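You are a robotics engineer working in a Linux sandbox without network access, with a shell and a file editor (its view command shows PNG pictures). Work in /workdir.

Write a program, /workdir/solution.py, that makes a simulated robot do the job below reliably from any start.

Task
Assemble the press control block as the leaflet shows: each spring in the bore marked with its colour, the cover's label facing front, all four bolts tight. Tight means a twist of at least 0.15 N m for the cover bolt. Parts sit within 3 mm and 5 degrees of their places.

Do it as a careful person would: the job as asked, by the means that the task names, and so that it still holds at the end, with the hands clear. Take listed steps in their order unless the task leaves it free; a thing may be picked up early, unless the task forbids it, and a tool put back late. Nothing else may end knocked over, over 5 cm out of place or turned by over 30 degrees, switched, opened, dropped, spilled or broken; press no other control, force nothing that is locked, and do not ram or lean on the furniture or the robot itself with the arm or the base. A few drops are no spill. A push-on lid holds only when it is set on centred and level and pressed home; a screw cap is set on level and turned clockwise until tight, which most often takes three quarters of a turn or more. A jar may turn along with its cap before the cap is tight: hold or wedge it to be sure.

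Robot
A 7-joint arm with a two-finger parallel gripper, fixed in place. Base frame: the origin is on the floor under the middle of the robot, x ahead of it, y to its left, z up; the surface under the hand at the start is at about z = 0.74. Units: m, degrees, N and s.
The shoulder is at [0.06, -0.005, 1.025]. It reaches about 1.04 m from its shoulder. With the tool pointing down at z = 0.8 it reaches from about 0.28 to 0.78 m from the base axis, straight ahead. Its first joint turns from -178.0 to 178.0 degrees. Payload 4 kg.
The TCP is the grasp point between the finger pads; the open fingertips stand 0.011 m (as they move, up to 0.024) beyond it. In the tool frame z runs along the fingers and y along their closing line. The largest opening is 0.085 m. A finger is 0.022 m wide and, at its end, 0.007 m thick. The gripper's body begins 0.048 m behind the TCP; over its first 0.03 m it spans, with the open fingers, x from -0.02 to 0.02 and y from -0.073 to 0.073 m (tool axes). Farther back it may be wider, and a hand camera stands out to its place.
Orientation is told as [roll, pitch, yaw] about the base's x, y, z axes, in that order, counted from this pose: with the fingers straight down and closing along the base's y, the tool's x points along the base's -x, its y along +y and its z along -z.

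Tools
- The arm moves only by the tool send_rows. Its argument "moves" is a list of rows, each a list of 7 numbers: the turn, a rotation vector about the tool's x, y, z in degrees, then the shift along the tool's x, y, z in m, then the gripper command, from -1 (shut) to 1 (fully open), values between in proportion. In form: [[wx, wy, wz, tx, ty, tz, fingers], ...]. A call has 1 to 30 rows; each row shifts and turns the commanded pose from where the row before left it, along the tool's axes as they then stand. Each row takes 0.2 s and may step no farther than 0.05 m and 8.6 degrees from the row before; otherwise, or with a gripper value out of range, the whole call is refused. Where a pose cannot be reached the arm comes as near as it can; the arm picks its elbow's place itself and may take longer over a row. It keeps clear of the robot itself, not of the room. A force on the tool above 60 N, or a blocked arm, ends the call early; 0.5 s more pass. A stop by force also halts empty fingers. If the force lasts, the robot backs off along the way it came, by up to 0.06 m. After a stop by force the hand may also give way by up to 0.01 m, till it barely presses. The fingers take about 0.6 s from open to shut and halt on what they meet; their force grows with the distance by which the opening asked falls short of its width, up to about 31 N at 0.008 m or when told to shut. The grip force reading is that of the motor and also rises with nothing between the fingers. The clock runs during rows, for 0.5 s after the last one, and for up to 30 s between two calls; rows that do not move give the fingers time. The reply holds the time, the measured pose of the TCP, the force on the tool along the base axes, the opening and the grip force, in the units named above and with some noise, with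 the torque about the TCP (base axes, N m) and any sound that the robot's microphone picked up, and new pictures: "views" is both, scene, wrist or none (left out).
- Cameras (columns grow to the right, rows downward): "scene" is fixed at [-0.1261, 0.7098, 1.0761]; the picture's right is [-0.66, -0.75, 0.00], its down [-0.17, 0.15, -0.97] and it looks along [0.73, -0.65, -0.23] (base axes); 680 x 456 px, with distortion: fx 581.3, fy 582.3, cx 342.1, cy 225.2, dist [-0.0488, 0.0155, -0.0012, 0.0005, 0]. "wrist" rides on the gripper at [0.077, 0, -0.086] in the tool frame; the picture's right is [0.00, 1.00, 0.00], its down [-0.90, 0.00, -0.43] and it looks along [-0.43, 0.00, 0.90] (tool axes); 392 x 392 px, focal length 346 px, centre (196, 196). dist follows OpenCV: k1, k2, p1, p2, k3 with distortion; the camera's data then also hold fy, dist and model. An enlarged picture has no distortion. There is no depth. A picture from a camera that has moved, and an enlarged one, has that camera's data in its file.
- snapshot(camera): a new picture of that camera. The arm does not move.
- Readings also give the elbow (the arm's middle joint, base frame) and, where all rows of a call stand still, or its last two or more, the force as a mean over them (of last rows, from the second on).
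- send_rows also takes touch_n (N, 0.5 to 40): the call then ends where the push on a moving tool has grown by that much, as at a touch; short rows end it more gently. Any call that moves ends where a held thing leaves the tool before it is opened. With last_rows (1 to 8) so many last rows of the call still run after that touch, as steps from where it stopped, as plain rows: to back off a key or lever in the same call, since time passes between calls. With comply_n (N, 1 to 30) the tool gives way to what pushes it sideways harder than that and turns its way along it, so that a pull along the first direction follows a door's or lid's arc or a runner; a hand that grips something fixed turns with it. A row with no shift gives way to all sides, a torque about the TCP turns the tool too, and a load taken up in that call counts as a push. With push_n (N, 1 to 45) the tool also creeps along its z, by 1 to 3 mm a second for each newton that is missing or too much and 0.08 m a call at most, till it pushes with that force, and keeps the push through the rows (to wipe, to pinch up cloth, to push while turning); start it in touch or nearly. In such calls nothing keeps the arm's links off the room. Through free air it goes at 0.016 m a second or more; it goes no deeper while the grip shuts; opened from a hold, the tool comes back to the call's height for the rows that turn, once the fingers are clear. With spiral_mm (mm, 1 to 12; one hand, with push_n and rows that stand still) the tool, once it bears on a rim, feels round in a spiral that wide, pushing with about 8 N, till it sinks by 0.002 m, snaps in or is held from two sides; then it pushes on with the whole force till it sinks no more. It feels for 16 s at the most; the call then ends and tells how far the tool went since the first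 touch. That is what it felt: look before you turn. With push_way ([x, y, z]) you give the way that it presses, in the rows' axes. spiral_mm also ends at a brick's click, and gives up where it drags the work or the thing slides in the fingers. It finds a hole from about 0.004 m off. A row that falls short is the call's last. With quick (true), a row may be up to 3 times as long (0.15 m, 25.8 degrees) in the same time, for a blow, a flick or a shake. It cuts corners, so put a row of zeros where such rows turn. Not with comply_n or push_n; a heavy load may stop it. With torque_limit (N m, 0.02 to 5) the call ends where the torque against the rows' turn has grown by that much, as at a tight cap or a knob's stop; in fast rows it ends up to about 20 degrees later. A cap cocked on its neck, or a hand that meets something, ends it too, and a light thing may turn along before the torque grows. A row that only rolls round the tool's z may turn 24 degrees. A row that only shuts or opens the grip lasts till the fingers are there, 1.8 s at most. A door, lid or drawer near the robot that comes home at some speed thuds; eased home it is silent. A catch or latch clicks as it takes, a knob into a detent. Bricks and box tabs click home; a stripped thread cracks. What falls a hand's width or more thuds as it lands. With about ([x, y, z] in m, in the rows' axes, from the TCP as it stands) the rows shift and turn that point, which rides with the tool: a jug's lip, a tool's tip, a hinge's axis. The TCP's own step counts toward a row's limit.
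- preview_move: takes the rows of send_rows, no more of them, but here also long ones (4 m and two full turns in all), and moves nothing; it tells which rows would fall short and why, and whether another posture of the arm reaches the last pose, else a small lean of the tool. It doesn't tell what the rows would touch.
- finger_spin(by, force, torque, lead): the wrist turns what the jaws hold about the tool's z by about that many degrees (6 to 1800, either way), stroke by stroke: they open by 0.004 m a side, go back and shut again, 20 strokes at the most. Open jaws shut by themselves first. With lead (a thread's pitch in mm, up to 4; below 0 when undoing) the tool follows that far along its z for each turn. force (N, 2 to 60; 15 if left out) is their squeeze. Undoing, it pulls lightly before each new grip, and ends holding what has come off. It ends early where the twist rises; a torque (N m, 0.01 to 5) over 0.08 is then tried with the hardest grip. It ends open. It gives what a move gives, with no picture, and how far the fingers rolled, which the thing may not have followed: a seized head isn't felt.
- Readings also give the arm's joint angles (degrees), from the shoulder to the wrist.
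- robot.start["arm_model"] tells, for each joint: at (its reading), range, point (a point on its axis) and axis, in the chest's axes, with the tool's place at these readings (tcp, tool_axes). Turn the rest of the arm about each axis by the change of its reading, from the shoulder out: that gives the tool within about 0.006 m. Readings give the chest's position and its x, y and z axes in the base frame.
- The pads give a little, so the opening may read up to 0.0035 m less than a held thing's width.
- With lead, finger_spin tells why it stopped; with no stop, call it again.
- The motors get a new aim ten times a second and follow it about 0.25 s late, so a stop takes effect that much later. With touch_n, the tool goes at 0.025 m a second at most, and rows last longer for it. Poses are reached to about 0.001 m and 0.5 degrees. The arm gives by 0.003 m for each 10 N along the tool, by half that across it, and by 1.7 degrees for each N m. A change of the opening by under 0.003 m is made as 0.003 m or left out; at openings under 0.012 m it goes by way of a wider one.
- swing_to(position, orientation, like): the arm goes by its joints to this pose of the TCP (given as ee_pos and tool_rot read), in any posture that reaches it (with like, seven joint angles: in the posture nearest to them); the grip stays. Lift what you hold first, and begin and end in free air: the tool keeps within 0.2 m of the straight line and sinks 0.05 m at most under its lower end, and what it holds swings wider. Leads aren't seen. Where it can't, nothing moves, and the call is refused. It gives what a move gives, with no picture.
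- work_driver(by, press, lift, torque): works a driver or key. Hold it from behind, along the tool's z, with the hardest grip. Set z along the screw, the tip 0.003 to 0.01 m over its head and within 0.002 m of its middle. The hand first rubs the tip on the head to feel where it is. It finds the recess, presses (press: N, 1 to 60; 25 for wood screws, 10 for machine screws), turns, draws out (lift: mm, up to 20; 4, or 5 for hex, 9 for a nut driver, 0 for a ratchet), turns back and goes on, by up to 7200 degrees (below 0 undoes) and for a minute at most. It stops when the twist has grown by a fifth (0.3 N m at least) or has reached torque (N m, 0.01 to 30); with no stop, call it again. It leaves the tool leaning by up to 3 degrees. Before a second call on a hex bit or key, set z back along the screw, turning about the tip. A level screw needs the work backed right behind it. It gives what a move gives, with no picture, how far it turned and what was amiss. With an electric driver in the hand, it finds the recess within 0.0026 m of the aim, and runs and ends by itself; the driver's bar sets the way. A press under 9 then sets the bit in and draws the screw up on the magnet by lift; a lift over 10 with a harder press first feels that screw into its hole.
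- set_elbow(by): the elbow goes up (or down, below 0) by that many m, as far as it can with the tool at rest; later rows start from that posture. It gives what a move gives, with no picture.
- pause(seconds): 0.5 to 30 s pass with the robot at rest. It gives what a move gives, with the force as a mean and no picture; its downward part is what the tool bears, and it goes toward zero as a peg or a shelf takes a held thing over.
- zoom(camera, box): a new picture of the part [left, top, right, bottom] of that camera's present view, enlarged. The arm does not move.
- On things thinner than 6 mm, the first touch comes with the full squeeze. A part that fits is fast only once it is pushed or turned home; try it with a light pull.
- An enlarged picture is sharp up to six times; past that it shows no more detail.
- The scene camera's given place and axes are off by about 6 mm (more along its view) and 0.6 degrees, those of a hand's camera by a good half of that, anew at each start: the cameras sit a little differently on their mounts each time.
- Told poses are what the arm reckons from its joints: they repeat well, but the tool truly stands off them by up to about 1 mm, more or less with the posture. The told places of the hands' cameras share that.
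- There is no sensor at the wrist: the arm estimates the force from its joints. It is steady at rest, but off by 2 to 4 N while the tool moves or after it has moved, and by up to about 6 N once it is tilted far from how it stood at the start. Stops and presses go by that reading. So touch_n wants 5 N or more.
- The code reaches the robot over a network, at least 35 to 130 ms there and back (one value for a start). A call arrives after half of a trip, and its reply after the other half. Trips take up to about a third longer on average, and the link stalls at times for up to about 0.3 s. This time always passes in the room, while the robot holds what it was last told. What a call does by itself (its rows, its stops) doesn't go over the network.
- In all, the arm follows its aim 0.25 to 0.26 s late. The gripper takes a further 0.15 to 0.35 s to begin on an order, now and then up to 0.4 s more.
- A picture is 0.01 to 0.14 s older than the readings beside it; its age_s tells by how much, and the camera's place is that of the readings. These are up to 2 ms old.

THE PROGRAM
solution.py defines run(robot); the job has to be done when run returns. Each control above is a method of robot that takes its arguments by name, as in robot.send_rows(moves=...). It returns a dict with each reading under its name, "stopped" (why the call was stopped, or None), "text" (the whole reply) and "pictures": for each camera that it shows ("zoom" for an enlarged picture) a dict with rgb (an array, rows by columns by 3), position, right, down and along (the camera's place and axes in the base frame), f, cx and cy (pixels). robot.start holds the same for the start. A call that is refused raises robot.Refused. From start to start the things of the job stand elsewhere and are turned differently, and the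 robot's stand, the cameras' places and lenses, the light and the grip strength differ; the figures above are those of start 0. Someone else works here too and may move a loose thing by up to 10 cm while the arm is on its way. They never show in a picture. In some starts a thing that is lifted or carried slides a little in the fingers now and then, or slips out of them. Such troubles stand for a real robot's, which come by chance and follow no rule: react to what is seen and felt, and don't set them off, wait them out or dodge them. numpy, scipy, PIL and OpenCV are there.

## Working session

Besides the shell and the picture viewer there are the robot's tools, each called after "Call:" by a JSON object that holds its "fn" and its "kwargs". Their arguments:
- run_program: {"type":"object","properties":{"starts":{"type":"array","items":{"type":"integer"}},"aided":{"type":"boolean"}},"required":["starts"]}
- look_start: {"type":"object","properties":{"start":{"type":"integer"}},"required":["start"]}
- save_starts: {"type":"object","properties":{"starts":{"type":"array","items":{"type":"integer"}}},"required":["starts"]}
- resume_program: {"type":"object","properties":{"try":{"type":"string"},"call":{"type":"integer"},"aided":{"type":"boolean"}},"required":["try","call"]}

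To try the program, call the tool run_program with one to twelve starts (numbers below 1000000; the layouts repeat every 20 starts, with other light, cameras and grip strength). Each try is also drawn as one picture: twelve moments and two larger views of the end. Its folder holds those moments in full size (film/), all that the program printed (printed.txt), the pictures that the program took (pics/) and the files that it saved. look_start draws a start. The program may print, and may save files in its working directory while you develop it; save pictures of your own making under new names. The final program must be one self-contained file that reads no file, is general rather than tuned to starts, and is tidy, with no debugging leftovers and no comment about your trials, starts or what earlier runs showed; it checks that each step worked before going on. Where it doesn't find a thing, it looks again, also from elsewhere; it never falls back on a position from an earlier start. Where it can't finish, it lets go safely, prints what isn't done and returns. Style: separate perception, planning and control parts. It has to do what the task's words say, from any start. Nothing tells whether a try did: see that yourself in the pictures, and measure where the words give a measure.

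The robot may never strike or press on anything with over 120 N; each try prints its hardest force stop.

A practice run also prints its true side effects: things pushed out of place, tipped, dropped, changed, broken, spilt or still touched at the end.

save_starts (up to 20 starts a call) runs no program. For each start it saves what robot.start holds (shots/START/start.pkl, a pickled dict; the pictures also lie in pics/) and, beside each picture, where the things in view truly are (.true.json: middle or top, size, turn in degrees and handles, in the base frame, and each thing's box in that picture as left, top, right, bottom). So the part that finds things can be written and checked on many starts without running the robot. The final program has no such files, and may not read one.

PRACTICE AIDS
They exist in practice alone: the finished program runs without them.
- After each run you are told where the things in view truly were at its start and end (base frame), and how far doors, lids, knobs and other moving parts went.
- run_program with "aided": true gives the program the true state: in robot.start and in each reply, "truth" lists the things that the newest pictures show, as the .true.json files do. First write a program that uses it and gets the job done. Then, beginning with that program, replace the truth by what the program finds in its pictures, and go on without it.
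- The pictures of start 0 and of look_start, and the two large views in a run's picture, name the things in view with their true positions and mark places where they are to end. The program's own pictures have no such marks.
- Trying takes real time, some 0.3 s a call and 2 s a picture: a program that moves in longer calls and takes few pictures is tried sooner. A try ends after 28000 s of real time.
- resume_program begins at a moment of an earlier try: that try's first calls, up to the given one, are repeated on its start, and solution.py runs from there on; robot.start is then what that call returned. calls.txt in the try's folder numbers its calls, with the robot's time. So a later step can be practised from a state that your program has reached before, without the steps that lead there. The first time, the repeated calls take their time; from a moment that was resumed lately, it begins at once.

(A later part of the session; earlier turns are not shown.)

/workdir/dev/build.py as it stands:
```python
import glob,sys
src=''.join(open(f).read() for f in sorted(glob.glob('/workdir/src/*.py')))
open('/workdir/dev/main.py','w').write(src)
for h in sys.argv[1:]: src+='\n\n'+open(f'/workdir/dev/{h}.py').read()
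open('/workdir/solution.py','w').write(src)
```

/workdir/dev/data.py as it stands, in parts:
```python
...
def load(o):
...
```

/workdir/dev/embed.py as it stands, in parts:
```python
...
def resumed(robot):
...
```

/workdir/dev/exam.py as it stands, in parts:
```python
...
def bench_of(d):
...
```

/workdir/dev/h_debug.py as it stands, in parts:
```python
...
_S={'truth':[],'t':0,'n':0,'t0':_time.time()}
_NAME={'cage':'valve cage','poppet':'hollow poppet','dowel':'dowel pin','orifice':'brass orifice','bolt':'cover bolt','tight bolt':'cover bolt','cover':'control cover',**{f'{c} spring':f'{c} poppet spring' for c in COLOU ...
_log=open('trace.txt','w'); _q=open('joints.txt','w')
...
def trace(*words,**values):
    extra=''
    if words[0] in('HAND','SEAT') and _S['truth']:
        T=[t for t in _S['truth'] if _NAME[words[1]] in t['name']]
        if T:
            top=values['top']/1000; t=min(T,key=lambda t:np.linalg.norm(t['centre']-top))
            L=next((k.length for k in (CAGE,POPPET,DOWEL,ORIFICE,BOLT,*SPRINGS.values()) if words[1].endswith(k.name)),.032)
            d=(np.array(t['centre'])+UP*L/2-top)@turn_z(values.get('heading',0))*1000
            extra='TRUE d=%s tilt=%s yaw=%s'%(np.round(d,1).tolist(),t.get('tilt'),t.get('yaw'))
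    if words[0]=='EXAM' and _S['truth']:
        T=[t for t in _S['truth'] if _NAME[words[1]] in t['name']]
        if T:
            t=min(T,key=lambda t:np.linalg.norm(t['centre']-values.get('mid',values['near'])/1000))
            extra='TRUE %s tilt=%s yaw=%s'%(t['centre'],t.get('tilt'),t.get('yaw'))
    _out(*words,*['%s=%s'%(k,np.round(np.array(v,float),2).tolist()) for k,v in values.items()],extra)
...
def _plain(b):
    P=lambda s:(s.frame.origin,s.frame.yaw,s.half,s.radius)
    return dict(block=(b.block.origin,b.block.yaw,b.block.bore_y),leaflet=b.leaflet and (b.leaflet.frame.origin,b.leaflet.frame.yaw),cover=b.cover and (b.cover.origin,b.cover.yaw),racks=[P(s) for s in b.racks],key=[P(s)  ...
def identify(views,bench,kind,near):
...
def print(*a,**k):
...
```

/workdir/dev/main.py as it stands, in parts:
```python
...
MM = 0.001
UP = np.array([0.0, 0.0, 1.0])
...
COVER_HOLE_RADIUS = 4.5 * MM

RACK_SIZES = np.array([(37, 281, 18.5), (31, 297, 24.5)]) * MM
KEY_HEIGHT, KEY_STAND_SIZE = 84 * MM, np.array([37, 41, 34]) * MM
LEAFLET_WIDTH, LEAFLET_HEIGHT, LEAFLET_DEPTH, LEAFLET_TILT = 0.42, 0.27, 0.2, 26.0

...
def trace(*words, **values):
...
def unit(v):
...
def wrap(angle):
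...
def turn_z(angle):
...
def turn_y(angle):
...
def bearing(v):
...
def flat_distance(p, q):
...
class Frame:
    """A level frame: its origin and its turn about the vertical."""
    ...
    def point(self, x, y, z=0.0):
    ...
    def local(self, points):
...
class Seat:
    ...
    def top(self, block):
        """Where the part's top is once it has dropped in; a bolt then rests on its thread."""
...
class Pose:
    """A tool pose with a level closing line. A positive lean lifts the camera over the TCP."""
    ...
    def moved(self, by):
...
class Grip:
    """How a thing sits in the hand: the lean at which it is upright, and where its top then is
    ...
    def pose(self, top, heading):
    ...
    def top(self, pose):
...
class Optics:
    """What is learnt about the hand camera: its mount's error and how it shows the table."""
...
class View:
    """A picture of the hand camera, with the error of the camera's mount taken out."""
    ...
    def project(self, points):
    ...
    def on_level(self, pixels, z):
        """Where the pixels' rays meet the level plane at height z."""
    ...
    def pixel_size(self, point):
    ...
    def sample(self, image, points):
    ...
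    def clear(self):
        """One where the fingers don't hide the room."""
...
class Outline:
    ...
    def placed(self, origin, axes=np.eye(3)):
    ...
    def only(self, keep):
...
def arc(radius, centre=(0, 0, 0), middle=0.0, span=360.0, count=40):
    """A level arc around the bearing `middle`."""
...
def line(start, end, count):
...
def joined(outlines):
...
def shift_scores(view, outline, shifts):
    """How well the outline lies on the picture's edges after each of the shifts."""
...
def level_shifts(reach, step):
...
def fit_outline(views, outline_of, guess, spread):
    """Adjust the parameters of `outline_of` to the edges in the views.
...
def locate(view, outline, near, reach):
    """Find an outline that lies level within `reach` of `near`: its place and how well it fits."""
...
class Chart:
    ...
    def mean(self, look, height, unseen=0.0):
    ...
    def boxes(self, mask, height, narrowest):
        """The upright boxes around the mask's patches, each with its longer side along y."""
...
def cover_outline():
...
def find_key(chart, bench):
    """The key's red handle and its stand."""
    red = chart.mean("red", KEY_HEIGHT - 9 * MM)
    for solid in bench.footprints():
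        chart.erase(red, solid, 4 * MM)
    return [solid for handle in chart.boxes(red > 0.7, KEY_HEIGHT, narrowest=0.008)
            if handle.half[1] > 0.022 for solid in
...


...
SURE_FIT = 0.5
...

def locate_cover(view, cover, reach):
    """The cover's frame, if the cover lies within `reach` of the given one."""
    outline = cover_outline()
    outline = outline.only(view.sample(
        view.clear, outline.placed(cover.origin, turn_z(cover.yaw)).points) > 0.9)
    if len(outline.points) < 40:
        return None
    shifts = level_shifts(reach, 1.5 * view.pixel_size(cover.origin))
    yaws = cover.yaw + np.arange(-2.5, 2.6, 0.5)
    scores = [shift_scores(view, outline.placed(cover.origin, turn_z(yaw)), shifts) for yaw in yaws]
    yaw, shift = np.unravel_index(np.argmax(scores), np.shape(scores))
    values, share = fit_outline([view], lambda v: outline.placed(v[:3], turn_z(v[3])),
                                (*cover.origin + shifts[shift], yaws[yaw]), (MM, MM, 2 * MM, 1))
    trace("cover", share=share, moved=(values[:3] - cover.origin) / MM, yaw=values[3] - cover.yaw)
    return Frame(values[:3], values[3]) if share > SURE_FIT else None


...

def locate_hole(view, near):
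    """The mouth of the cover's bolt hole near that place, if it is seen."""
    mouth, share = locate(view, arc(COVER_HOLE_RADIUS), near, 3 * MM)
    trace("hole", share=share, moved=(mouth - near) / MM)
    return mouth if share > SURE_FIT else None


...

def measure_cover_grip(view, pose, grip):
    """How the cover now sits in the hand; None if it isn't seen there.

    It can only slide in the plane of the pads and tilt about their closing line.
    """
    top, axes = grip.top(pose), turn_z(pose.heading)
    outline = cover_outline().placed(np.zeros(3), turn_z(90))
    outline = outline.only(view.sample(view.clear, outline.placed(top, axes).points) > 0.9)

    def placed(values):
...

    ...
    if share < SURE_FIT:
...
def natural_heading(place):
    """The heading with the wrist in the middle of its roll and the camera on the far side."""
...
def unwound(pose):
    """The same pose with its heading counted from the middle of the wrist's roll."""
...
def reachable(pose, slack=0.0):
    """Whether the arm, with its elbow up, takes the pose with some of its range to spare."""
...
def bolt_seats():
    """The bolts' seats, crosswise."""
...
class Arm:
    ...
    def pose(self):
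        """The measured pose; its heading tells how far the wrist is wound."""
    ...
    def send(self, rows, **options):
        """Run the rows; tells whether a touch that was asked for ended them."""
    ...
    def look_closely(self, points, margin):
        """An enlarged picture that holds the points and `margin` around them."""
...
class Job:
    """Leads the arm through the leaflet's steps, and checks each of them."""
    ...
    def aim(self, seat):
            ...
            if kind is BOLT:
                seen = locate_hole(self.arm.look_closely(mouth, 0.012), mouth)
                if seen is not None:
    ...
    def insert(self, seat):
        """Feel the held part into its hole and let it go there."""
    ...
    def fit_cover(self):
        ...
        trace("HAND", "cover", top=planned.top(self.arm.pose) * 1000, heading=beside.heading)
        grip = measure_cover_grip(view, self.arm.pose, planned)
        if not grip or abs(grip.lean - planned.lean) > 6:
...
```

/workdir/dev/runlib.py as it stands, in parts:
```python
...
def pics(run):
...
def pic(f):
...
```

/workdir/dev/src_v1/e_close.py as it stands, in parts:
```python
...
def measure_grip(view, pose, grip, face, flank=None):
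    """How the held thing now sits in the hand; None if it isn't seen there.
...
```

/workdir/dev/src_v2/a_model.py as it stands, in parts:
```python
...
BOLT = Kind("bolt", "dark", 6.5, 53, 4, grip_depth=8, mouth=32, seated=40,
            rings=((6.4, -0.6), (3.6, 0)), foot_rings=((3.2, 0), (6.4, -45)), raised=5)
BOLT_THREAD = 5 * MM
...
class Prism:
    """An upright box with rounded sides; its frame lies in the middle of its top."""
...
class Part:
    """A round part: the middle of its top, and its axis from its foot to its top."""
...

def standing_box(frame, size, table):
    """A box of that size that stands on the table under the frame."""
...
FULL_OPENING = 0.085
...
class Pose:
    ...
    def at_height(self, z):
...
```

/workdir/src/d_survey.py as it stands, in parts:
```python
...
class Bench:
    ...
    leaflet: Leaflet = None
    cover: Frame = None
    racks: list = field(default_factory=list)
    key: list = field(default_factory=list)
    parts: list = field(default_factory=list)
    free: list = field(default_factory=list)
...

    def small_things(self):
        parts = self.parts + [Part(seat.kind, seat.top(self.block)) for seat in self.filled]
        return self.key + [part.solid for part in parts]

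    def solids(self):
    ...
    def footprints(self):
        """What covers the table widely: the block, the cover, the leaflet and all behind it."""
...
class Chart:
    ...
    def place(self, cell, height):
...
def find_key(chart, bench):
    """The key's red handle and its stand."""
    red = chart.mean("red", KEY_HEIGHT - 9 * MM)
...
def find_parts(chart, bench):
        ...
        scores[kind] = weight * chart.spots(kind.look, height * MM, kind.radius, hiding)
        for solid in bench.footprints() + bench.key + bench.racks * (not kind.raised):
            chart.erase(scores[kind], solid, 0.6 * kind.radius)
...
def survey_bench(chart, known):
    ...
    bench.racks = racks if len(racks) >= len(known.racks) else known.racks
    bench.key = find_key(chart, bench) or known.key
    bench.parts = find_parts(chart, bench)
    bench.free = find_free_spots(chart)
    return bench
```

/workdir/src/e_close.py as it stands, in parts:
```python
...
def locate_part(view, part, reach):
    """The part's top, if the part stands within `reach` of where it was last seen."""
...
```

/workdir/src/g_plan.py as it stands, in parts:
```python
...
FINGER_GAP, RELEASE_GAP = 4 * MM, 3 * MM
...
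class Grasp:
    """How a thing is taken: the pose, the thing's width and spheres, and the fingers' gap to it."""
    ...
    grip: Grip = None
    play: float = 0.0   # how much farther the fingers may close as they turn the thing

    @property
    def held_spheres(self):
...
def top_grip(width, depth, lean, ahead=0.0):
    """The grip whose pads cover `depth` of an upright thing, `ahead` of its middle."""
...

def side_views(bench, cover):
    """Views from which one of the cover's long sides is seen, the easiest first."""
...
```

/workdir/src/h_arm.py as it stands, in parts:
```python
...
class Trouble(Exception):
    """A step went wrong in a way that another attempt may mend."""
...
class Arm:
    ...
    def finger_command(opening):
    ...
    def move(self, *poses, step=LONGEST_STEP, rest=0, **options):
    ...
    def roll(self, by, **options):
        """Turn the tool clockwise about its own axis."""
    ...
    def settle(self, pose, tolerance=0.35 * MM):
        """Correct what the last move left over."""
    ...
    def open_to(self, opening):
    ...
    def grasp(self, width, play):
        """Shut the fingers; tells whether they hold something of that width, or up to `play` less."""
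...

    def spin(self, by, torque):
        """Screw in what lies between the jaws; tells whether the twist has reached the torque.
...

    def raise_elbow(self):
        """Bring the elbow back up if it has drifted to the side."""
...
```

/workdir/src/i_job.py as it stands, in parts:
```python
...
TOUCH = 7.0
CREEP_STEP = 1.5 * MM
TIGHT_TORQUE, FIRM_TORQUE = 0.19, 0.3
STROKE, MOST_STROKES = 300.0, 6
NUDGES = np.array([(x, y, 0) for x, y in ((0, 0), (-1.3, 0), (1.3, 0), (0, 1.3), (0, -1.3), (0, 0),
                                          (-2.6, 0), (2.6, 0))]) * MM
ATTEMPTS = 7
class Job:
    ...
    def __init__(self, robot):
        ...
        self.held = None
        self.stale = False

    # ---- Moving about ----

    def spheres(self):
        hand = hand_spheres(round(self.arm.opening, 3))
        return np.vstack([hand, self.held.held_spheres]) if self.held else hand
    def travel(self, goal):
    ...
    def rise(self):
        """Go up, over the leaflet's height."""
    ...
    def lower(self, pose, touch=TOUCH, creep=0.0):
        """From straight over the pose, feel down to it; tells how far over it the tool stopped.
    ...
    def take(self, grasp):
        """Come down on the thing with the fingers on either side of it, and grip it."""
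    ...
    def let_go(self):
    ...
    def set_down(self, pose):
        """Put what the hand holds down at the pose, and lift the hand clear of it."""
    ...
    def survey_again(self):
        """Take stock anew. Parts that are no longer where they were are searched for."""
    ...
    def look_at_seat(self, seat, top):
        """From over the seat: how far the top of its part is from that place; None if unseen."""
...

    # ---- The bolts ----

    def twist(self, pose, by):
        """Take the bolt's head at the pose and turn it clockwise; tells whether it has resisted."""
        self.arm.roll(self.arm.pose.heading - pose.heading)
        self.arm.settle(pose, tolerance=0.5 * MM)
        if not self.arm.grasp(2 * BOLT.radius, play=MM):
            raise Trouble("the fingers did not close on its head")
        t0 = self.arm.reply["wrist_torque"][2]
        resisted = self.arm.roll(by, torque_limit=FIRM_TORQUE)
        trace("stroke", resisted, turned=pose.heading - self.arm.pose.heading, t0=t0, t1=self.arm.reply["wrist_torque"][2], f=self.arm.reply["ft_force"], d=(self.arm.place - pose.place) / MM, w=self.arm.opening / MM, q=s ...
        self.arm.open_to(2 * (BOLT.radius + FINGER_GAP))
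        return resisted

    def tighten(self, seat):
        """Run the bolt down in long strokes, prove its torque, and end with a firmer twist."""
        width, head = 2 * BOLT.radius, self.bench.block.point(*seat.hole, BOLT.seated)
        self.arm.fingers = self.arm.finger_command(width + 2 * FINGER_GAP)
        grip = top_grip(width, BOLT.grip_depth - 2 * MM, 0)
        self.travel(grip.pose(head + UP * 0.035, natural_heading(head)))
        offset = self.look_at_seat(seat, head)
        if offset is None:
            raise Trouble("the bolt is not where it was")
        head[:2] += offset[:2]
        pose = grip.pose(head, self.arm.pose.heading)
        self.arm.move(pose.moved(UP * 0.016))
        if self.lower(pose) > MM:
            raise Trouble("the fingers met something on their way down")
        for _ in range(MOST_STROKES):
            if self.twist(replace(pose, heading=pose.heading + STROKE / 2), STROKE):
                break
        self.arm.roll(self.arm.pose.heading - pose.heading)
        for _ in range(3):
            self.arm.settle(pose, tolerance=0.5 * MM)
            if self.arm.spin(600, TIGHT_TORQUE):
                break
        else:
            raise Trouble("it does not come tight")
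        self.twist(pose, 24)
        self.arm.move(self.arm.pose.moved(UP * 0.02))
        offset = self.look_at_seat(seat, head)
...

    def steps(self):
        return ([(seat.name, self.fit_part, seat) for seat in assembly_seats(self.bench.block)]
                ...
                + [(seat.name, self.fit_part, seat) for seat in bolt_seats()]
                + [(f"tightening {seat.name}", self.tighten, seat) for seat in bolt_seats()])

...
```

```bash
cd /workdir/dev && cat > /tmp/k2.py <<'E'
import sys; sys.path.insert(0,'/workdir/dev')
from exam import *
import main as m, pickle
for s,d in pickle.load(open('benches.pkl','rb')).items():
    b=bench_of(d)
    if not b.key: print(s,'none'); continue
    f=b.key[0].frame; c=np.r_[f.origin[:2],.816]
    out=[]
    for lean in (0,10,20):
        for h in (f.yaw,f.yaw+180):
            p=m.unwound(m.Pose(c,h,lean)); out.append(int(m.reachable(p) and m.reachable(p.moved(m.UP*.05))))
    bo=[]
    for seat in m.bolt_seats():
        hd=b.block.point(*seat.hole,.04+.07+.015); bo.append(int(all(m.reachable(m.Pose(hd,m.natural_heading(hd)+r,0)) for r in (-120,0,120))))
    print(s,len(b.key),np.round(c,3),'yaw rel %.0f'%m.wrap(f.yaw-b.block.yaw),np.round(b.block.local(c)[:2],3),round(m.flat_distance(c,m.SHOULDER),3),round(m.flat_distance(b.block.origin,m.SHOULDER),3),out,bo)
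E
python3 /tmp/k2.py; grep -h "took" ../runs/027_start32/trace.txt | head -2
```

```text
0 2 [ 0.535 -0.26   0.816] yaw rel -180 [-0.045 -0.41 ] 0.541 0.541 [1, 1, 1, 1, 1, 1] [1, 1, 1, 1]
1 2 [ 0.535 -0.357  0.816] yaw rel -180 [-0.046 -0.408] 0.594 0.522 [1, 1, 1, 1, 1, 1] [1, 1, 1, 1]
2 2 [ 0.535 -0.459  0.816] yaw rel -180 [-0.046 -0.41 ] 0.661 0.522 [1, 1, 1, 0, 1, 0] [1, 1, 1, 1]
3 2 [ 0.533 -0.359  0.816] yaw rel -180 [-0.044 -0.41 ] 0.594 0.521 [1, 1, 1, 1, 1, 1] [1, 1, 1, 1]
4 2 [ 0.585 -0.311  0.816] yaw rel -180 [-0.046 -0.411] 0.61 0.579 [1, 1, 1, 1, 1, 0] [1, 1, 1, 1]
5 2 [ 0.533 -0.309  0.816] yaw rel -180 [-0.045 -0.41 ] 0.565 0.529 [1, 1, 1, 1, 1, 1] [1, 1, 1, 1]
6 2 [ 0.535 -0.361  0.816] yaw rel -180 [-0.045 -0.41 ] 0.597 0.523 [1, 1, 1, 1, 1, 1] [1, 1, 1, 1]
7 2 [ 0.535 -0.311  0.816] yaw rel -180 [-0.046 -0.411] 0.568 0.53 [1, 1, 1, 1, 1, 1] [1, 1, 1, 1]
8 2 [ 0.536 -0.259  0.816] yaw rel -180 [-0.042 -0.41 ] 0.542 0.542 [1, 1, 1, 1, 1, 1] [1, 1, 1, 1]
9 2 [ 0.584 -0.41   0.816] yaw rel -180 [-0.045 -0.41 ] 0.665 0.57 [1, 1, 1, 0, 1, 0] [1, 1, 1, 1]
10 2 [ 0.535 -0.361  0.816] yaw rel -180 [-0.044 -0.41 ] 0.596 0.522 [1, 1, 1, 1, 1, 1] [1, 1, 1, 1]
11 2 [ 0.535 -0.31   0.816] yaw rel -180 [-0.045 -0.41 ] 0.567 0.529 [1, 1, 1, 1, 1, 1] [1, 1, 1, 1]
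12 2 [ 0.535 -0.36   0.816] yaw rel -180 [-0.044 -0.41 ] 0.596 0.522 [1, 1, 1, 1, 1, 1] [1, 1, 1, 1]
13 2 [ 0.534 -0.459  0.816] yaw rel -180 [-0.044 -0.409] 0.659 0.521 [1, 1, 1, 1, 1, 0] [1, 1, 1, 1]
14 2 [ 0.535 -0.261  0.816] yaw rel -180 [-0.046 -0.41 ] 0.542 0.541 [1, 1, 1, 1, 1, 1] [1, 1, 1, 1]
15 2 [ 0.536 -0.258  0.816] yaw rel -180 [-0.042 -0.41 ] 0.541 0.542 [1, 1, 1, 1, 1, 1] [1, 1, 1, 1]
16 2 [ 0.587 -0.259  0.816] yaw rel -180 [-0.043 -0.41 ] 0.587 0.591 [1, 1, 1, 1, 1, 1] [1, 1, 1, 1]
17 2 [ 0.536 -0.36   0.816] yaw rel -180 [-0.046 -0.41 ] 0.597 0.523 [1, 1, 1, 1, 1, 1] [1, 1, 1, 1]
18 2 [ 0.536 -0.409  0.816] yaw rel -180 [-0.046 -0.41 ] 0.628 0.52 [1, 1, 1, 1, 1, 0] [1, 1, 1, 1]
19 2 [0.704 0.124 0.816] yaw rel -180 [-0.043 -0.411] 0.656 0.589 [1, 1, 1, 0, 1, 0] [1, 1, 1, 1]
72 p22 took width=31.2 short=0.0 
100 p25 took width=31.2 short=0.0 
```

```bash
cd /workdir && python3 - <<'E'
import re
p='src/a_model.py'; s=open(p).read()
s=s.replace('''KEY_HEIGHT, KEY_STAND_SIZE = 84 * MM, np.array([37, 41, 34]) * MM
''','')
s=s.replace('''RACK_SIZES = np.array(''','''# The key's frame lies in the middle of its T-handle, with y along the handle.
HANDLE_LENGTH, HANDLE_RADIUS, HANDLE_HEIGHT = 64 * MM, 8 * MM, 76 * MM
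SHAFT_LENGTH, SHAFT_RADIUS = 70 * MM, 3.2 * MM
STAND_SIZE, STAND_HOLE_RADIUS = np.array([37, 41, 34]) * MM, 4 * MM

RACK_SIZES = np.array(''')
open(p,'w').write(s)
p='src/d_survey.py'; s=open(p).read()
s=s.replace('''    red = chart.mean("red", KEY_HEIGHT - 9 * MM)''','''    red = chart.mean("red", HANDLE_HEIGHT)''')
s=s.replace("chart.boxes(red > 0.7, KEY_HEIGHT, narrowest=0.008)","chart.boxes(red > 0.7, HANDLE_HEIGHT + HANDLE_RADIUS, narrowest=0.008)")
s=s.replace("KEY_STAND_SIZE","STAND_SIZE")
open(p,'w').write(s)

p='src/e_close.py'; s=open(p).read()
s=s.replace('''def locate_cover(view, cover, reach):
    """The cover's frame, if the cover lies within `reach` of the given one."""
    outline = cover_outline()
    outline = outline.only(view.sample(
        view.clear, outline.placed(cover.origin, turn_z(cover.yaw)).points) > 0.9)
    if len(outline.points) < 40:
        return None
    shifts = level_shifts(reach, 1.5 * view.pixel_size(cover.origin))
    yaws = cover.yaw + np.arange(-2.5, 2.6, 0.5)
    scores = [shift_scores(view, outline.placed(cover.origin, turn_z(yaw)), shifts) for yaw in yaws]
    yaw, shift = np.unravel_index(np.argmax(scores), np.shape(scores))
    values, share = fit_outline([view], lambda v: outline.placed(v[:3], turn_z(v[3])),
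                                (*cover.origin + shifts[shift], yaws[yaw]), (MM, MM, 2 * MM, 1))
    trace("cover", share=share, moved=(values[:3] - cover.origin) / MM, yaw=values[3] - cover.yaw)
    return Frame(values[:3], values[3]) if share > SURE_FIT else None
''','''def locate_frame(view, outline, frame, reach):
    """The frame of a level thing with that outline, if it is within `reach` of the given one."""
    outline = outline.only(view.sample(
        view.clear, outline.placed(frame.origin, turn_z(frame.yaw)).points) > 0.9)
    if len(outline.points) < 40:
        return None
    shifts = level_shifts(reach, 1.5 * view.pixel_size(frame.origin))
    yaws = frame.yaw + np.arange(-2.5, 2.6, 0.5)
    scores = [shift_scores(view, outline.placed(frame.origin, turn_z(yaw)), shifts) for yaw in yaws]
    yaw, shift = np.unravel_index(np.argmax(scores), np.shape(scores))
    values, share = fit_outline([view], lambda v: outline.placed(v[:3], turn_z(v[3])),
                                (*frame.origin + shifts[shift], yaws[yaw]), (MM, MM, 2 * MM, 1))
    trace("frame", share=share, moved=(values[:3] - frame.origin) / MM, yaw=values[3] - frame.yaw)
    return Frame(values[:3], values[3]) if share > SURE_FIT else None


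def locate_cover(view, cover, reach):
    return locate_frame(view, cover_outline(), cover, reach)


def handle_outline(camera):
    """The edges of the key's handle, as seen from that place in the key's frame."""
    toward, along = unit(camera * (1, 0, 1)), np.array([0.0, 1.0, 0.0])
    across, end = np.cross(toward, along), along * (HANDLE_LENGTH / 2 - MM)
    rim = arc(HANDLE_RADIUS, span=120).placed(np.zeros(3), np.c_[toward, across, along])
    return joined(line(flank - end, flank + end, 24) + rim.placed(side * end)
                  for side in (1, -1) for flank in [side * HANDLE_RADIUS * across])


def key_outline(camera):
    """The edges of the whole key, as seen from that place in the key's frame."""
    flanks = [line((0, y, -0.4 * SHAFT_LENGTH), (0, y, -SHAFT_LENGTH), 8)
              for y in (-SHAFT_RADIUS, SHAFT_RADIUS)]
    tip = arc(SHAFT_RADIUS - 0.4 * MM, -UP * SHAFT_LENGTH, bearing(camera), span=90, count=80)
    return joined([handle_outline(camera), *flanks, tip])
''')
s=s.replace('''def locate_hole(view, near):
    """The mouth of the cover's bolt hole near that place, if it is seen."""
    mouth, share = locate(view, arc(COVER_HOLE_RADIUS), near, 3 * MM)''','''def locate_hole(view, near, radius):
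    """The mouth of a hole of that radius near that place, if it is seen."""
    mouth, share = locate(view, arc(radius), near, 3 * MM)''')
s=s.replace('''def measure_cover_grip(view, pose, grip):
    """How the cover now sits in the hand; None if it isn't seen there.
''','''def measure_grip(view, pose, grip, outline):
    """How the thing with that outline now sits in the hand; None if it isn't seen there.
''')
s=s.replace('''    outline = cover_outline().placed(np.zeros(3), turn_z(90))
''','')
open(p,'w').write(s)
p='src/i_job.py'; s=open(p).read()
s=s.replace("locate_hole(self.arm.look_closely(mouth, 0.012), mouth)","locate_hole(self.arm.look_closely(mouth, 0.012), mouth, COVER_HOLE_RADIUS)")
s=s.replace("measure_cover_grip(view, self.arm.pose, planned)","measure_grip(view, self.arm.pose, planned, cover_outline().placed(np.zeros(3), turn_z(90)))")
open(p,'w').write(s)
E
cd dev; python3 build.py; cat > /tmp/k3.py <<'E'
import sys; sys.path.insert(0,'/workdir/dev')
from runlib import *; from exam import *
import main as m
m.trace=lambda *a,**k: print(*a,{x:np.round(v,2).tolist() for x,v in k.items()})
P=pics('031_start29')
st=[s for s in pickle.load(open('/workdir/runs/027_start29/states.pkl','rb'))][-1]
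op=m.Optics(*st['optics']); b=bench_of(st['bench'])
def draw(v,o):
    im=cv2.resize(v.rgb.astype(np.uint8)[...,::-1],None,fx=2,fy=2,interpolation=cv2.INTER_CUBIC)
    for p in v.project(o.points): cv2.circle(im,tuple(np.round((p+.5)*2-.5).astype(int).tolist()),1,(0,255,255),-1)
    return im
ims=[]
v=m.View(pic(P[3]),.076,op); f=b.key[0].frame; f=m.Frame(f.origin-m.UP*.008,f.yaw)
g=m.locate_frame(v,m.handle_outline(f.local(v.place)),f,.005); print(g)
ims.append(draw(v,m.handle_outline(f.local(v.place)).placed(g.origin,m.turn_z(g.yaw))))
for i in range(4,len(P)-1):
    v=m.View(pic(P[i]),.0636,op)
    h=m.bearing(v.tool_axes[:,1])-90; al=v.tool_axes[:,2]@m.turn_z(h); pose=m.Pose(v.tool_place,h,np.degrees(np.arctan2(-al[0],-al[2])))
    grip=m.Grip(0,np.array([0,0,-.003])); o=m.key_outline(m.Frame(grip.top(pose),h).local(v.place))
    print(i,end=' '); g=m.measure_grip(v,pose,grip,o)
    if g and i in (5,len(P)-2): ims.append(draw(v,o.placed(g.top(pose),m.turn_z(h)@m.turn_y(pose.lean-g.lean))))
cv2.imwrite('t.png',np.hstack([i[60:660,100:690] for i in ims]))
E
python3 /tmp/k3.py
```

```text
frame {'share': 0.64, 'moved': [0.67, -0.28, 1.61], 'yaw': -0.06}
Frame(origin=array([ 0.58608164, -0.40964354,  0.81768253]), yaw=np.float64(180.0777719701104))
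4 grip {'share': 0.8, 'shift': [0.48, -0.13, -2.77], 'tilt': 2.64}
5 grip {'share': 0.88, 'shift': [0.1, -0.35, -2.27], 'tilt': 5.33}
6 grip {'share': 0.95, 'shift': [-0.25, -0.58, -1.87], 'tilt': 6.62}
7 grip {'share': 0.85, 'shift': [1.19, -0.54, -3.53], 'tilt': 2.0}
8 grip {'share': 0.94, 'shift': [0.07, -0.3, -2.11], 'tilt': 1.29}
9 grip {'share': 0.9, 'shift': [0.39, 0.02, -2.33], 'tilt': 4.45}
10 grip {'share': 0.94, 'shift': [0.07, -0.21, -2.11], 'tilt': 1.43}
11 grip {'share': 0.92, 'shift': [0.53, -0.17, -2.47], 'tilt': 4.56}
12 grip {'share': 0.94, 'shift': [-0.02, -0.21, -2.03], 'tilt': 1.39}
13 grip {'share': 0.88, 'shift': [0.26, -0.13, -2.19], 'tilt': 4.5}
14 grip {'share': 0.94, 'shift': [0.07, -0.24, -2.12], 'tilt': 1.47}
15 grip {'share': 0.88, 'shift': [-0.26, -0.42, -1.6], 'tilt': 6.46}
16 grip {'share': 0.91, 'shift': [-1.0, 0.01, -0.83], 'tilt': 0.68}
17 grip {'share': 0.95, 'shift': [-0.07, -0.01, -1.62], 'tilt': 6.75}
18 grip {'share': 0.84, 'shift': [-0.94, -0.37, -0.32], 'tilt': 0.25}
19 grip {'share': 0.92, 'shift': [-0.48, -0.14, -0.62], 'tilt': 6.61}
20 grip {'share': 0.92, 'shift': [0.44, 0.09, -1.67], 'tilt': 1.43}
21 grip {'share': 0.85, 'shift': [0.54, -0.18, -1.58], 'tilt': 7.2}
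22 grip {'share': 0.84, 'shift': [-0.92, -0.27, -0.13], 'tilt': 0.95}
23 grip {'share': 0.89, 'shift': [-0.35, -0.07, -0.64], 'tilt': 7.05}
24 grip {'share': 0.78, 'shift': [-0.89, -0.37, 0.22], 'tilt': 1.16}
25 grip {'share': 0.96, 'shift': [0.71, 0.4, -1.47], 'tilt': -0.11}
```

View /workdir/dev/t.png

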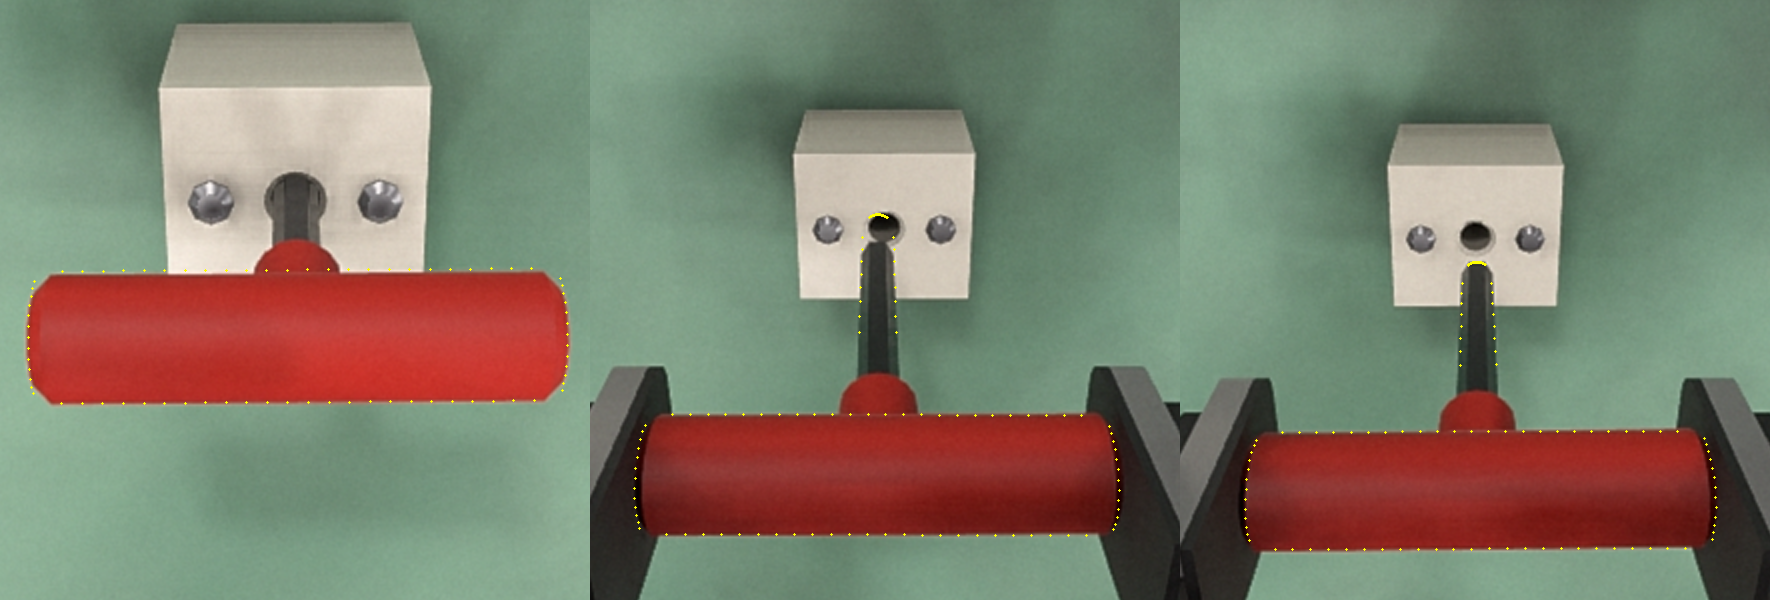

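```bash
cd /workdir && cp -r src dev/src_v3 && python3 - <<'E'
def edit(p,*pairs):
    s=open(p).read()
    for a,b in pairs:
        assert s.count(a)==1,(p,a,s.count(a))
        s=s.replace(a,b)
    open(p,'w').write(s)
edit('src/a_model.py',('''def standing_box(frame, size, table):''','''def handle_solid(key):
    return Prism(Frame(key.origin + UP * HANDLE_RADIUS, key.yaw), (HANDLE_RADIUS, HANDLE_LENGTH / 2), MM)


def standing_box(frame, size, table):'''))
edit('src/d_survey.py',
('''    key: list = field(default_factory=list)
''',''),
('''    cover: Frame = None
''','''    cover: Frame = None
    key: Frame = None
    stand: Prism = None
'''),
('''    def small_things(self):
        parts = self.parts + [Part(seat.kind, seat.top(self.block)) for seat in self.filled]
        return self.key + [part.solid for part in parts]
''','''    def tools(self):
        """The key and its stand."""
        return ([handle_solid(self.key)] if self.key else []) + [self.stand] * bool(self.stand)

    def small_things(self):
        parts = self.parts + [Part(seat.kind, seat.top(self.block)) for seat in self.filled]
        return self.tools() + [part.solid for part in parts]
'''),
('''    """The key's red handle and its stand."""''','''    """The key's frame, from its red handle at the height at which the stand holds it."""'''),
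('''    return [solid for handle in chart.boxes(red > 0.7, HANDLE_HEIGHT + HANDLE_RADIUS, narrowest=0.008)
            if handle.half[1] > 0.022 for solid in
            (replace(handle, radius=MM), standing_box(handle.frame, STAND_SIZE, chart.table))]
''','''    return next((handle.frame for handle in chart.boxes(red > 0.7, HANDLE_HEIGHT, narrowest=0.008)
                 if handle.half[1] > 0.022), None)
'''),
("bench.footprints() + bench.key + bench.racks","bench.footprints() + bench.tools() + bench.racks"),
('''    bench.key = find_key(chart, bench) or known.key
''','''    bench.key = find_key(chart, bench) or known.key
    if bench.key and not bench.stand:
        bench.stand = standing_box(bench.key, STAND_SIZE, chart.table)
'''))
edit('src/e_close.py',
('''def locate_hole(view''','''def locate_key(view, key, reach):
    """The key's frame, if its handle is at that height and within `reach` of the given frame."""
    seen = locate_frame(view, handle_outline(key.local(view.place)), key, reach)
    return seen and replace(seen, origin=view.on_level(view.project(seen.origin), key.origin[2]))


def locate_hole(view'''),
("tip = arc(SHAFT_RADIUS - 0.4 * MM,","tip = arc(SHAFT_RADIUS - 0.9 * MM,"))
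edit('src/g_plan.py',
('''def side_views(bench, cover):''','''def plan_key(key):
    """The grasp that takes the key from above by the ends of its handle."""
    grip = Grip(0, np.zeros(3))
    pose = min((unwound(grip.pose(key.origin, key.yaw + turn)) for turn in (0, 180)), key=roll_of)
    spheres = np.array([(*key.point(0, 0, -depth), SHAFT_RADIUS) for depth in np.linspace(0, SHAFT_LENGTH, 6)])
    return Grasp(pose, HANDLE_LENGTH, spheres, gap=6 * MM, grip=grip, is_key=True)


def side_views(bench, cover):'''),
('''    play: float = 0.0   # how much farther the fingers may close as they turn the thing
''','''    play: float = 0.0   # how much farther the fingers may close as they turn the thing
    is_key: bool = False
'''))
s=open('src/h_arm.py').read()
a=s.index('    def spin(self, by, torque):'); b=s.index('    def raise_elbow')
s=s[:a]+s[b:]
open('src/h_arm.py','w').write(s)

s=open('src/i_job.py').read()
a=s.index('    # ---- The bolts ----'); b=s.index('    def steps(self):')
s=s[:a]+'''    # ---- The bolts ----

    def twist(self, pose):
        """Take the bolt's head at the pose and turn it by a stroke; tells whether it has resisted."""
        self.arm.roll(self.arm.pose.heading - pose.heading)
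        self.arm.settle(pose, tolerance=0.5 * MM)
        if not self.arm.grasp(2 * BOLT.radius, play=MM):
            raise Trouble("the fingers did not close on its head")
        resisted = self.arm.roll(STROKE, torque_limit=FINGER_TORQUE)
        self.squeeze = self.arm.reply["gripper_force"]
        trace("stroke", resisted, turned=pose.heading - self.arm.pose.heading, squeeze=self.squeeze, w=self.arm.opening / MM)
        self.arm.open_to(2 * (BOLT.radius + FINGER_GAP))
        return resisted

    def run_down(self, seat):
        """Screw the bolt home with the fingers. Unless they prove it tight, it is left to the key."""
        width, head = 2 * BOLT.radius, self.bench.block.point(*seat.hole, BOLT.seated)
        self.arm.fingers = self.arm.finger_command(width + 2 * FINGER_GAP)
        grip = top_grip(width, BOLT.grip_depth - 2 * MM, 0)
        self.travel(grip.pose(head + UP * 0.035, natural_heading(head)))
        offset = self.look_at_seat(seat, head)
        if offset is None:
            raise Trouble("the bolt is not where it was")
        head[:2] += offset[:2]
        pose = grip.pose(head, self.arm.pose.heading)
        self.arm.move(pose.moved(UP * 0.016))
        if self.lower(pose) > MM:
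            raise Trouble("the fingers met something on their way down")
        wound, turned, stops = replace(pose, heading=pose.heading + STROKE / 2), 0, 0
        while turned < MOST_TURN and stops < 2:
            stops = stops + 1 if self.twist(wound) else 0
            turned += wound.heading - self.arm.pose.heading
        self.arm.roll(self.arm.pose.heading - pose.heading)
        self.arm.move(self.arm.pose.moved(UP * 0.02))
        offset = self.look_at_seat(seat, head)
        if offset is None or offset[2] > 0.4 * BOLT_THREAD:
            raise Trouble("its head is not down on the cover")
        if stops < 2 or self.squeeze < FIRM_SQUEEZE:
            self.slack.append(seat)

    # ---- The key ----

    def sight_key(self, key):
        """From over that place: the key's frame, if it is there."""
        self.travel(plan_key(key).pose.moved(UP * 0.05))
        return locate_key(self.arm.look_closely(key.origin, 0.045), key, 6 * MM)

    def measure_key(self):
        """See, against the bare table beside the stand, how the key sits in the hand."""
        held = self.held
        self.travel(held.pose.moved(turn_z(held.pose.heading) @ (0, 0.045, 0.055)))
        key = Frame(held.grip.top(self.arm.pose), self.arm.pose.heading)
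        view = self.arm.look_closely([key.origin, key.point(0, 0, -SHAFT_LENGTH)], 0.03)
        trace("HAND", "key", top=key.origin * 1000, heading=key.yaw)
        held.grip = measure_grip(view, self.arm.pose, held.grip, key_outline(key.local(view.place))) or held.grip

    def fetch_key(self):
        self.arm.fingers = self.arm.finger_command(FULL_OPENING)
        key = self.bench.key and self.sight_key(self.bench.key)
        if not key:
            raise Trouble("the key is not in its stand")
        self.take(plan_key(key))
        self.bench.key = None
        self.arm.move(self.arm.pose.moved(UP * 0.045), step=0.01)
        self.measure_key()

    def stow_key(self):
        """Feel the key back into its stand."""
        self.measure_key()
        home, grip, stand = self.held.pose, self.held.grip, self.bench.stand.frame
        over = HANDLE_HEIGHT - STAND_SIZE[2]
        self.travel(grip.pose(stand.origin + UP * (SHAFT_LENGTH + 0.022), home.heading))
        mouth = locate_hole(self.arm.look_closely(stand.origin, 0.012), stand.origin, STAND_HOLE_RADIUS)
        key = Frame((stand.origin if mouth is None else mouth) + UP * over, home.heading)
        for nudge in NUDGES:
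            pose = grip.pose(key.point(*nudge), key.yaw)
            self.arm.move(pose.moved(UP * (SHAFT_LENGTH - over + 0.01)), rest=1)
            short = self.lower(pose, creep=0.018)
            trace("stand", short=short / MM)
            if short < 0.01:
                break
            self.arm.move(self.arm.pose.moved(UP * 0.01))
        else:
            raise Trouble("the key does not go into its stand")
        self.let_go()
        self.arm.move(self.arm.pose.moved(UP * 0.05))
        self.bench.key = self.sight_key(key)
        if not self.bench.key:
            raise Trouble("the key is not in its stand")

    def turn_key(self):
        """Press on the key and turn it; tells whether it has met the torque that was asked for."""
        grip, pose = self.held.grip, self.arm.pose
        poses = [grip.pose(grip.top(pose), pose.heading - turn) for turn in np.linspace(0, KEY_STROKE, 31)[1:]]
        tight = self.arm.move(*poses, push_n=TOUCH, torque_limit=KEY_TORQUE)
        trace("key", tight, turned=pose.heading - self.arm.pose.heading, sank=(pose.place[2] - self.arm.place[2]) / MM, f=self.arm.reply["ft_force"])
        return tight

    def draw_key(self):
        """Ease the key back from the socket's flanks and lift it out."""
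        for back in (6, 4, -6, 4):
            self.arm.roll(-back)
            if not self.arm.move(self.arm.pose.moved(UP * 0.014), step=2 * MM, touch_n=2 * TOUCH):
                return
            trace("stuck", f=self.arm.reply["ft_force"])
        raise Trouble("the key sticks in the bolt")

    def tighten(self, seat):
        """Feel the key into the bolt's socket, and turn it until the bolt is tight."""
        grip, head = self.held.grip, self.bench.block.point(*seat.hole, BOLT.seated)
        heading = natural_heading(head) + KEY_STROKE / 2
        self.travel(grip.pose(head + turn_z(heading) @ (0, 0.018, SHAFT_LENGTH + 0.025), heading))
        head = locate_part(self.arm.look_closely(head, 0.014), Part(BOLT, head), 4 * MM)
        if head is None:
            raise Trouble(f"{seat.name} is not where it was")
        for nudge in NUDGES:
            pose = grip.pose(head + turn_z(heading) @ nudge + UP * SHAFT_LENGTH, heading)
            self.arm.move(pose.moved(UP * 0.011), rest=1)
            self.lower(pose.moved(-UP * 0.007), touch=6, creep=0.018)
            tight = self.turn_key()
            self.draw_key()
            if tight:
                trace("SEAT", "bolt", top=head * 1000)
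                return self.slack.remove(seat)
        raise Trouble(f"{seat.name} does not come tight")

    def use_key(self):
        """Tighten the bolts that the fingers could not prove tight, and put the key back."""
        if self.slack or self.key_out:
            self.key_out = True
            self.fetch_key()
            while self.slack:
                self.tighten(self.slack[0])
            self.stow_key()
            self.key_out = False

    # ---- The whole ----

    def put_back(self):
        """Return what the hand holds to where it was taken."""
        if self.held:
            self.stow_key() if self.held.is_key else self.set_down(self.held.pose)

    def attempt(self, name, step, *arguments):
        """Do the step; after a trouble, put the load back, look at the bench anew and try again."""
        for _ in range(ATTEMPTS):
            try:
                self.put_back()
                if self.stale and step != self.explore:
                    self.survey_again()
                step(*arguments)
                return True
            except Trouble as trouble:
                print(f"{name}: {trouble}")
                self.stale = True
                if isinstance(trouble, Dropped):
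                    self.held = None
        return False

    def withdraw(self):
        """Let go of what is still held, as low as can be, and take the hand clear."""
        with suppress(Trouble):
            self.put_back()
        with suppress(Trouble):
            if self.held:
                self.arm.move(self.arm.pose.at_height(self.bench.block.table), touch_n=TOUCH)
                self.let_go()
        with suppress(Trouble):
            self.rise()

'''+s[b:]
s=s.replace('''[(f"tightening {seat.name}", self.tighten, seat) for seat in bolt_seats()])''','''[(f"screwing in {seat.name}", self.run_down, seat) for seat in bolt_seats()]
                + [("tightening with the key", self.use_key)])''')
s=s.replace('''TIGHT_TORQUE, FIRM_TORQUE = 0.19, 0.3
STROKE, MOST_STROKES = 300.0, 6
''','''STROKE, MOST_TURN, FINGER_TORQUE = 300.0, 1750.0, 0.27
FIRM_SQUEEZE = 27.0     # with less, the fingers ride over a bolt's head before it is surely tight
KEY_STROKE, KEY_TORQUE = 150.0, 0.55
''')
s=s.replace('''        self.stale = False

    # ---- Moving''','''        self.stale = False
        self.squeeze = 0.0
        self.slack = []
        self.key_out = False

    # ---- Moving''')
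open('src/i_job.py','w').write(s)

# dev helpers
s=open('dev/h_debug.py').read()
s=s.replace("key=[P(s) for s in b.key]","key=[P(s) for s in b.tools()]").replace("'cover':'control cover',","'cover':'control cover','key':'key',").replace("if words[1].endswith(k.name)),.032)","if words[1].endswith(k.name)),.062 if words[1]=='key' else .032)")
open('dev/h_debug.py','w').write(s)
E
grep -n "key" dev/exam.py dev/embed.py src/e_stray.py | cut -c1-330; grep -h -o '"name": "[^"]*"' shots/0/pics/*.true.json | sort | uniq -c
```

```text
dev/exam.py:7:    return m.Bench(m.Block(*d['block']),d['leaflet'] and m.Leaflet(m.Frame(*d['leaflet'])),d['cover'] and m.Frame(*d['cover']),[P(s) for s in d['racks']],[P(s) for s in d['key']],[m.Part(KINDS[n],t,a) for n,t,a in d['parts']],d['free'],[m.Seat(KINDS[n],h,'') for n,h in d['filled']],d['covered'])
dev/exam.py:14:            e['T']=min(T,key=lambda t:np.linalg.norm(t['centre']-e['near'])) if T else None
dev/embed.py:12:    return Bench(Block(*d['block']),d['leaflet'] and Leaflet(Frame(*d['leaflet'])),d['cover'] and Frame(*d['cover']),[P(s) for s in d['racks']],[P(s) for s in d['key']],[Part(KINDS[n],t,a) for n,t,a in d['parts']],d['free'],[Seat(KINDS[n],h,'') for n,h in d['filled']],d['covered'])
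src/e_stray.py:24:        height = max(scores, key=lambda height: scores[height].max())
src/e_stray.py:156:        return max(part, part.reversed(), key=lambda way: sum(ribbing(view, way) for view in views))
      2 "name": "blue control cover"
      2 "name": "blue poppet spring"
      2 "name": "brass orifice"
      6 "name": "cover bolt"
      4 "name": "dowel pin"
      2 "name": "green poppet spring"
      6 "name": "hollow poppet"
      2 "name": "red poppet spring"
      6 "name": "valve cage"
```

```bash
cd /workdir && cat > dev/ed.py <<'E'
def edit(p,*pairs):
    p=p if '/' in p else f'/workdir/src/{p}.py'
    s=open(p).read()
    for a,b in pairs:
        assert s.count(a)==1,(p,a,s.count(a))
        s=s.replace(a,b)
    open(p,'w').write(s)
E
python3 - <<'E'
import sys; sys.path.insert(0,'/workdir/dev')
from ed import edit
edit('i_job',('''        if self.slack or self.key_out:
            self.key_out = True
''','''        if self.slack or (self.bench.stand and not self.bench.key):
'''),('''            self.key_out = False
''',''),('''        self.key_out = False
''',''))
edit('dev/exam.py',("[P(s) for s in d['racks']],[P(s) for s in d['key']],","(lambda k:m.Frame(k[0][0]-m.UP*.008,k[0][1]) if len(k)>1 else None)(d['key']),P(d['key'][-1]) if d['key'] else None,[P(s) for s in d['racks']],"))
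edit('dev/embed.py',("[P(s) for s in d['racks']],[P(s) for s in d['key']],","(lambda k:Frame(k[0][0]-UP*.008,k[0][1]) if len(k)>1 else None)(d['key']),P(d['key'][-1]) if d['key'] else None,[P(s) for s in d['racks']],"))
E
cat > dev/h_key2.py <<'E'
MOST_TURN=500
def _run(robot):
    job=resumed(robot); arm=job.arm
    arm.open_to(2*(BOLT.radius+FINGER_GAP)); arm.move(arm.pose.moved(UP*.03))
    seats=bolt_seats()
    job.attempt('run',job.run_down,seats[0])
    job.slack=[seats[0]]*3
    global ATTEMPTS; ATTEMPTS=1
    t=Job.tighten
    def t2(self,seat):
        t(self,seat)
        if self.slack:
            head=self.bench.block.point(*seat.hole,BOLT.seated); arm.look_closely(head,.014); trace('SEAT','bolt',top=head*1000)
            dk=Job.draw_key
            def undo(s): arm.send([[0,0,-7,0,0,0,-1]]*9); arm.roll(12); dk(s)
            Job.draw_key=undo; self.slack.append(seat); t(self,seat); Job.draw_key=dk
    Job.tighten=t2
    job.attempt('key',job.use_key)
    job.withdraw()
E
grep -n "STEP tight" runs/027_start29/trace.txt | head -2; python3 dev/embed.py 027_start29 "tightening bolt 1"; python3 dev/build.py h_debug h_state h_key2
```

```text
156:554 p73 STEP tightening bolt 1
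171:774 p75 STEP tightening bolt 2
554.0
```

Call:
{"fn": "resume_program", "kwargs": {"try": "027_start29", "call": 437, "aided": true}}

```text
start 29: the program ran to its end; ended at 737 s after 72 calls; force stops 0; side effects: lg key is still touched; picture: runs/032_start29/film.png
truly, at the start (base frame, m): valve cage middle [0.511, 0.368, 0.767], turned -15.0 degrees; hollow poppet middle [0.859, 0.316, 0.767], turned 68.0 degrees; green poppet spring middle [0.66, 0.148, 0.759], turned 67.0 degrees; valve cage middle [0.51, 0.0, 0.767], turned -27.0 degrees; hollow poppet middle [0.624, 0.182, 0.767], turned 76.0 degrees; red poppet spring middle [0.655, 0.277, 0.766], turned -90.0 degrees; valve cage middle [0.756, 0.13, 0.767], turned 7.0 degrees; hollow poppet middle [0.391, 0.138, 0.767], turned -83.0 degrees; blue poppet spring middle [0.655, 0.231, 0.766], turned -90.0 degrees; dowel pin middle [0.766, -0.46, 0.755], turned -121.0 degrees; brass orifice middle [0.764, 0.016, 0.752], turned -36.0 degrees; blue control cover middle [0.467, -0.134, 0.756], turned -123.0 degrees; cover bolt middle [0.675, -0.31, 0.771], turned -90.0 degrees; cover bolt middle [0.675, -0.352, 0.771], turned -90.0 degrees; cover bolt middle [0.675, -0.394, 0.771], turned -90.0 degrees; cover bolt middle [0.675, -0.436, 0.771], turned -90.0 degrees
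truly, at the end (base frame, m): blue control cover middle [0.63, 0.001, 0.812], turned -90.0 degrees; cover bolt middle [0.648, 0.082, 0.809], turned 93.0 degrees; cover bolt middle [0.612, 0.082, 0.814], turned 31.0 degrees; cover bolt middle [0.612, -0.082, 0.814], turned -115.0 degrees; cover bolt middle [0.648, -0.082, 0.814], turned -142.0 degrees; red hex key middle [0.604, 0.076, 1.076], turned -51.0 degrees; steel press block middle [0.63, 0.0, 0.768], turned -90.0 degrees; press control leaflet middle [0.949, -0.032, 0.873], turned -106.0 degrees
key: it slipped out of the fingers
sim 737 real 160 pics 8
```

```bash
cd /workdir && cut -c1-230 runs/032_start29/trace.txt; tail -12 runs/032_start29/calls.txt | cut -c1-300
```

```text
625 p0 STEP run
631 p1 seated bolt share=0.86 shift=[-0.11, -0.23, 1.9] 
631 p1 SEAT bolt top=[647.89, 82.89, 836.07] TRUE d=[0.1, -0.9, 0.4] tilt=0 yaw=-40.0
649 p1 STOP send_rows stopped in row 12: the torque grew by the amount asked; the commanded pose is now the measured one [0.6479, 0.0826, 0.855] 0.012
649 p1 stroke True turned=251.9 squeeze=21.4 w=12.0 
662 p1 stroke False turned=300.5 squeeze=21.3 w=12.0 
667 p2 seated bolt share=0.79 shift=[-0.05, -0.34, 0.82] 
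667 p2 SEAT bolt top=[647.78, 82.66, 836.07] TRUE d=[0.2, -0.7, -0.6] tilt=0 yaw=61.0
667 p2 STEP key
672 p3 frame share=0.59 moved=[0.26, -0.31, 1.4] yaw=0.06 
681 p3 took width=63.6 short=0.0 
684 p4 HAND key top=[585.34, -453.97, 870.02] heading=180.2 TRUE d=[0.3, 0.0, -0.0] tilt=0 yaw=-90.0
684 p4 grip share=0.98 shift=[1.16, 0.14, -1.11] tilt=0.56 
691 p4 elbow q=[-14.2, 60.3, -66.2, 54.7, 52.7, 90.3, 48.8] to=[7.3, 46.7, -1.0, 56.1, 1.2, 77.4, 74.6] 
692 p5 locate bolt share=0.76 moved=[-0.36, -0.55, 0.0] painted=1.0 
699 p5 STOP send_rows stopped in row 9: the torque grew by the amount asked; the commanded pose is now the measured one [0.6486, 0.0832, 0.9008] 0.0641
699 p5 key True turned=38.3 sank=4.2 f=[-1.1, 0.2, -0.4] 
702 p5 SEAT bolt top=[647.52, 82.33, 836.07] TRUE d=[0.5, -0.3, -0.6] tilt=0 yaw=61.0
702 p6 SEAT bolt top=[647.89, 82.89, 836.07] TRUE d=[0.1, -0.9, -0.6] tilt=0 yaw=53.0
705 p7 locate bolt share=0.81 moved=[-0.45, -0.67, 0.0] painted=1.0 
715 p7 STOP send_rows stopped in row 10: the torque grew by the amount asked; the commanded pose is now the measured one [0.6494, 0.0836, 0.9002] 0.0641
715 p7 key True turned=41.5 sank=4.4 f=[-0.9, -0.3, -0.4] 
721 p7 SEAT bolt top=[647.44, 82.22, 836.07] TRUE d=[0.6, -0.2, -0.6] tilt=0 yaw=53.0
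723 p8 locate bolt share=0.78 moved=[-0.38, -0.52, 0.0] painted=1.0 
734 p8 STOP send_rows stopped in row 29: the held thing left the tool; the commanded pose is now the measured one [0.649, 0.0814, 0.8933] 0.04
734 p8 PRINT key: it slipped out of the fingers
498 717.0 s send_rows
499 717.7 s send_rows
500 718.4 s send_rows
501 720.6 s send_rows
502 722.3 s send_rows
503 723.4 s send_rows
504 723.4 s zoom
505 724.4 s send_rows
506 727.5 s send_rows
507 734.5 s send_rows
508 735.8 s send_rows
509 737.4 s send_rows
```

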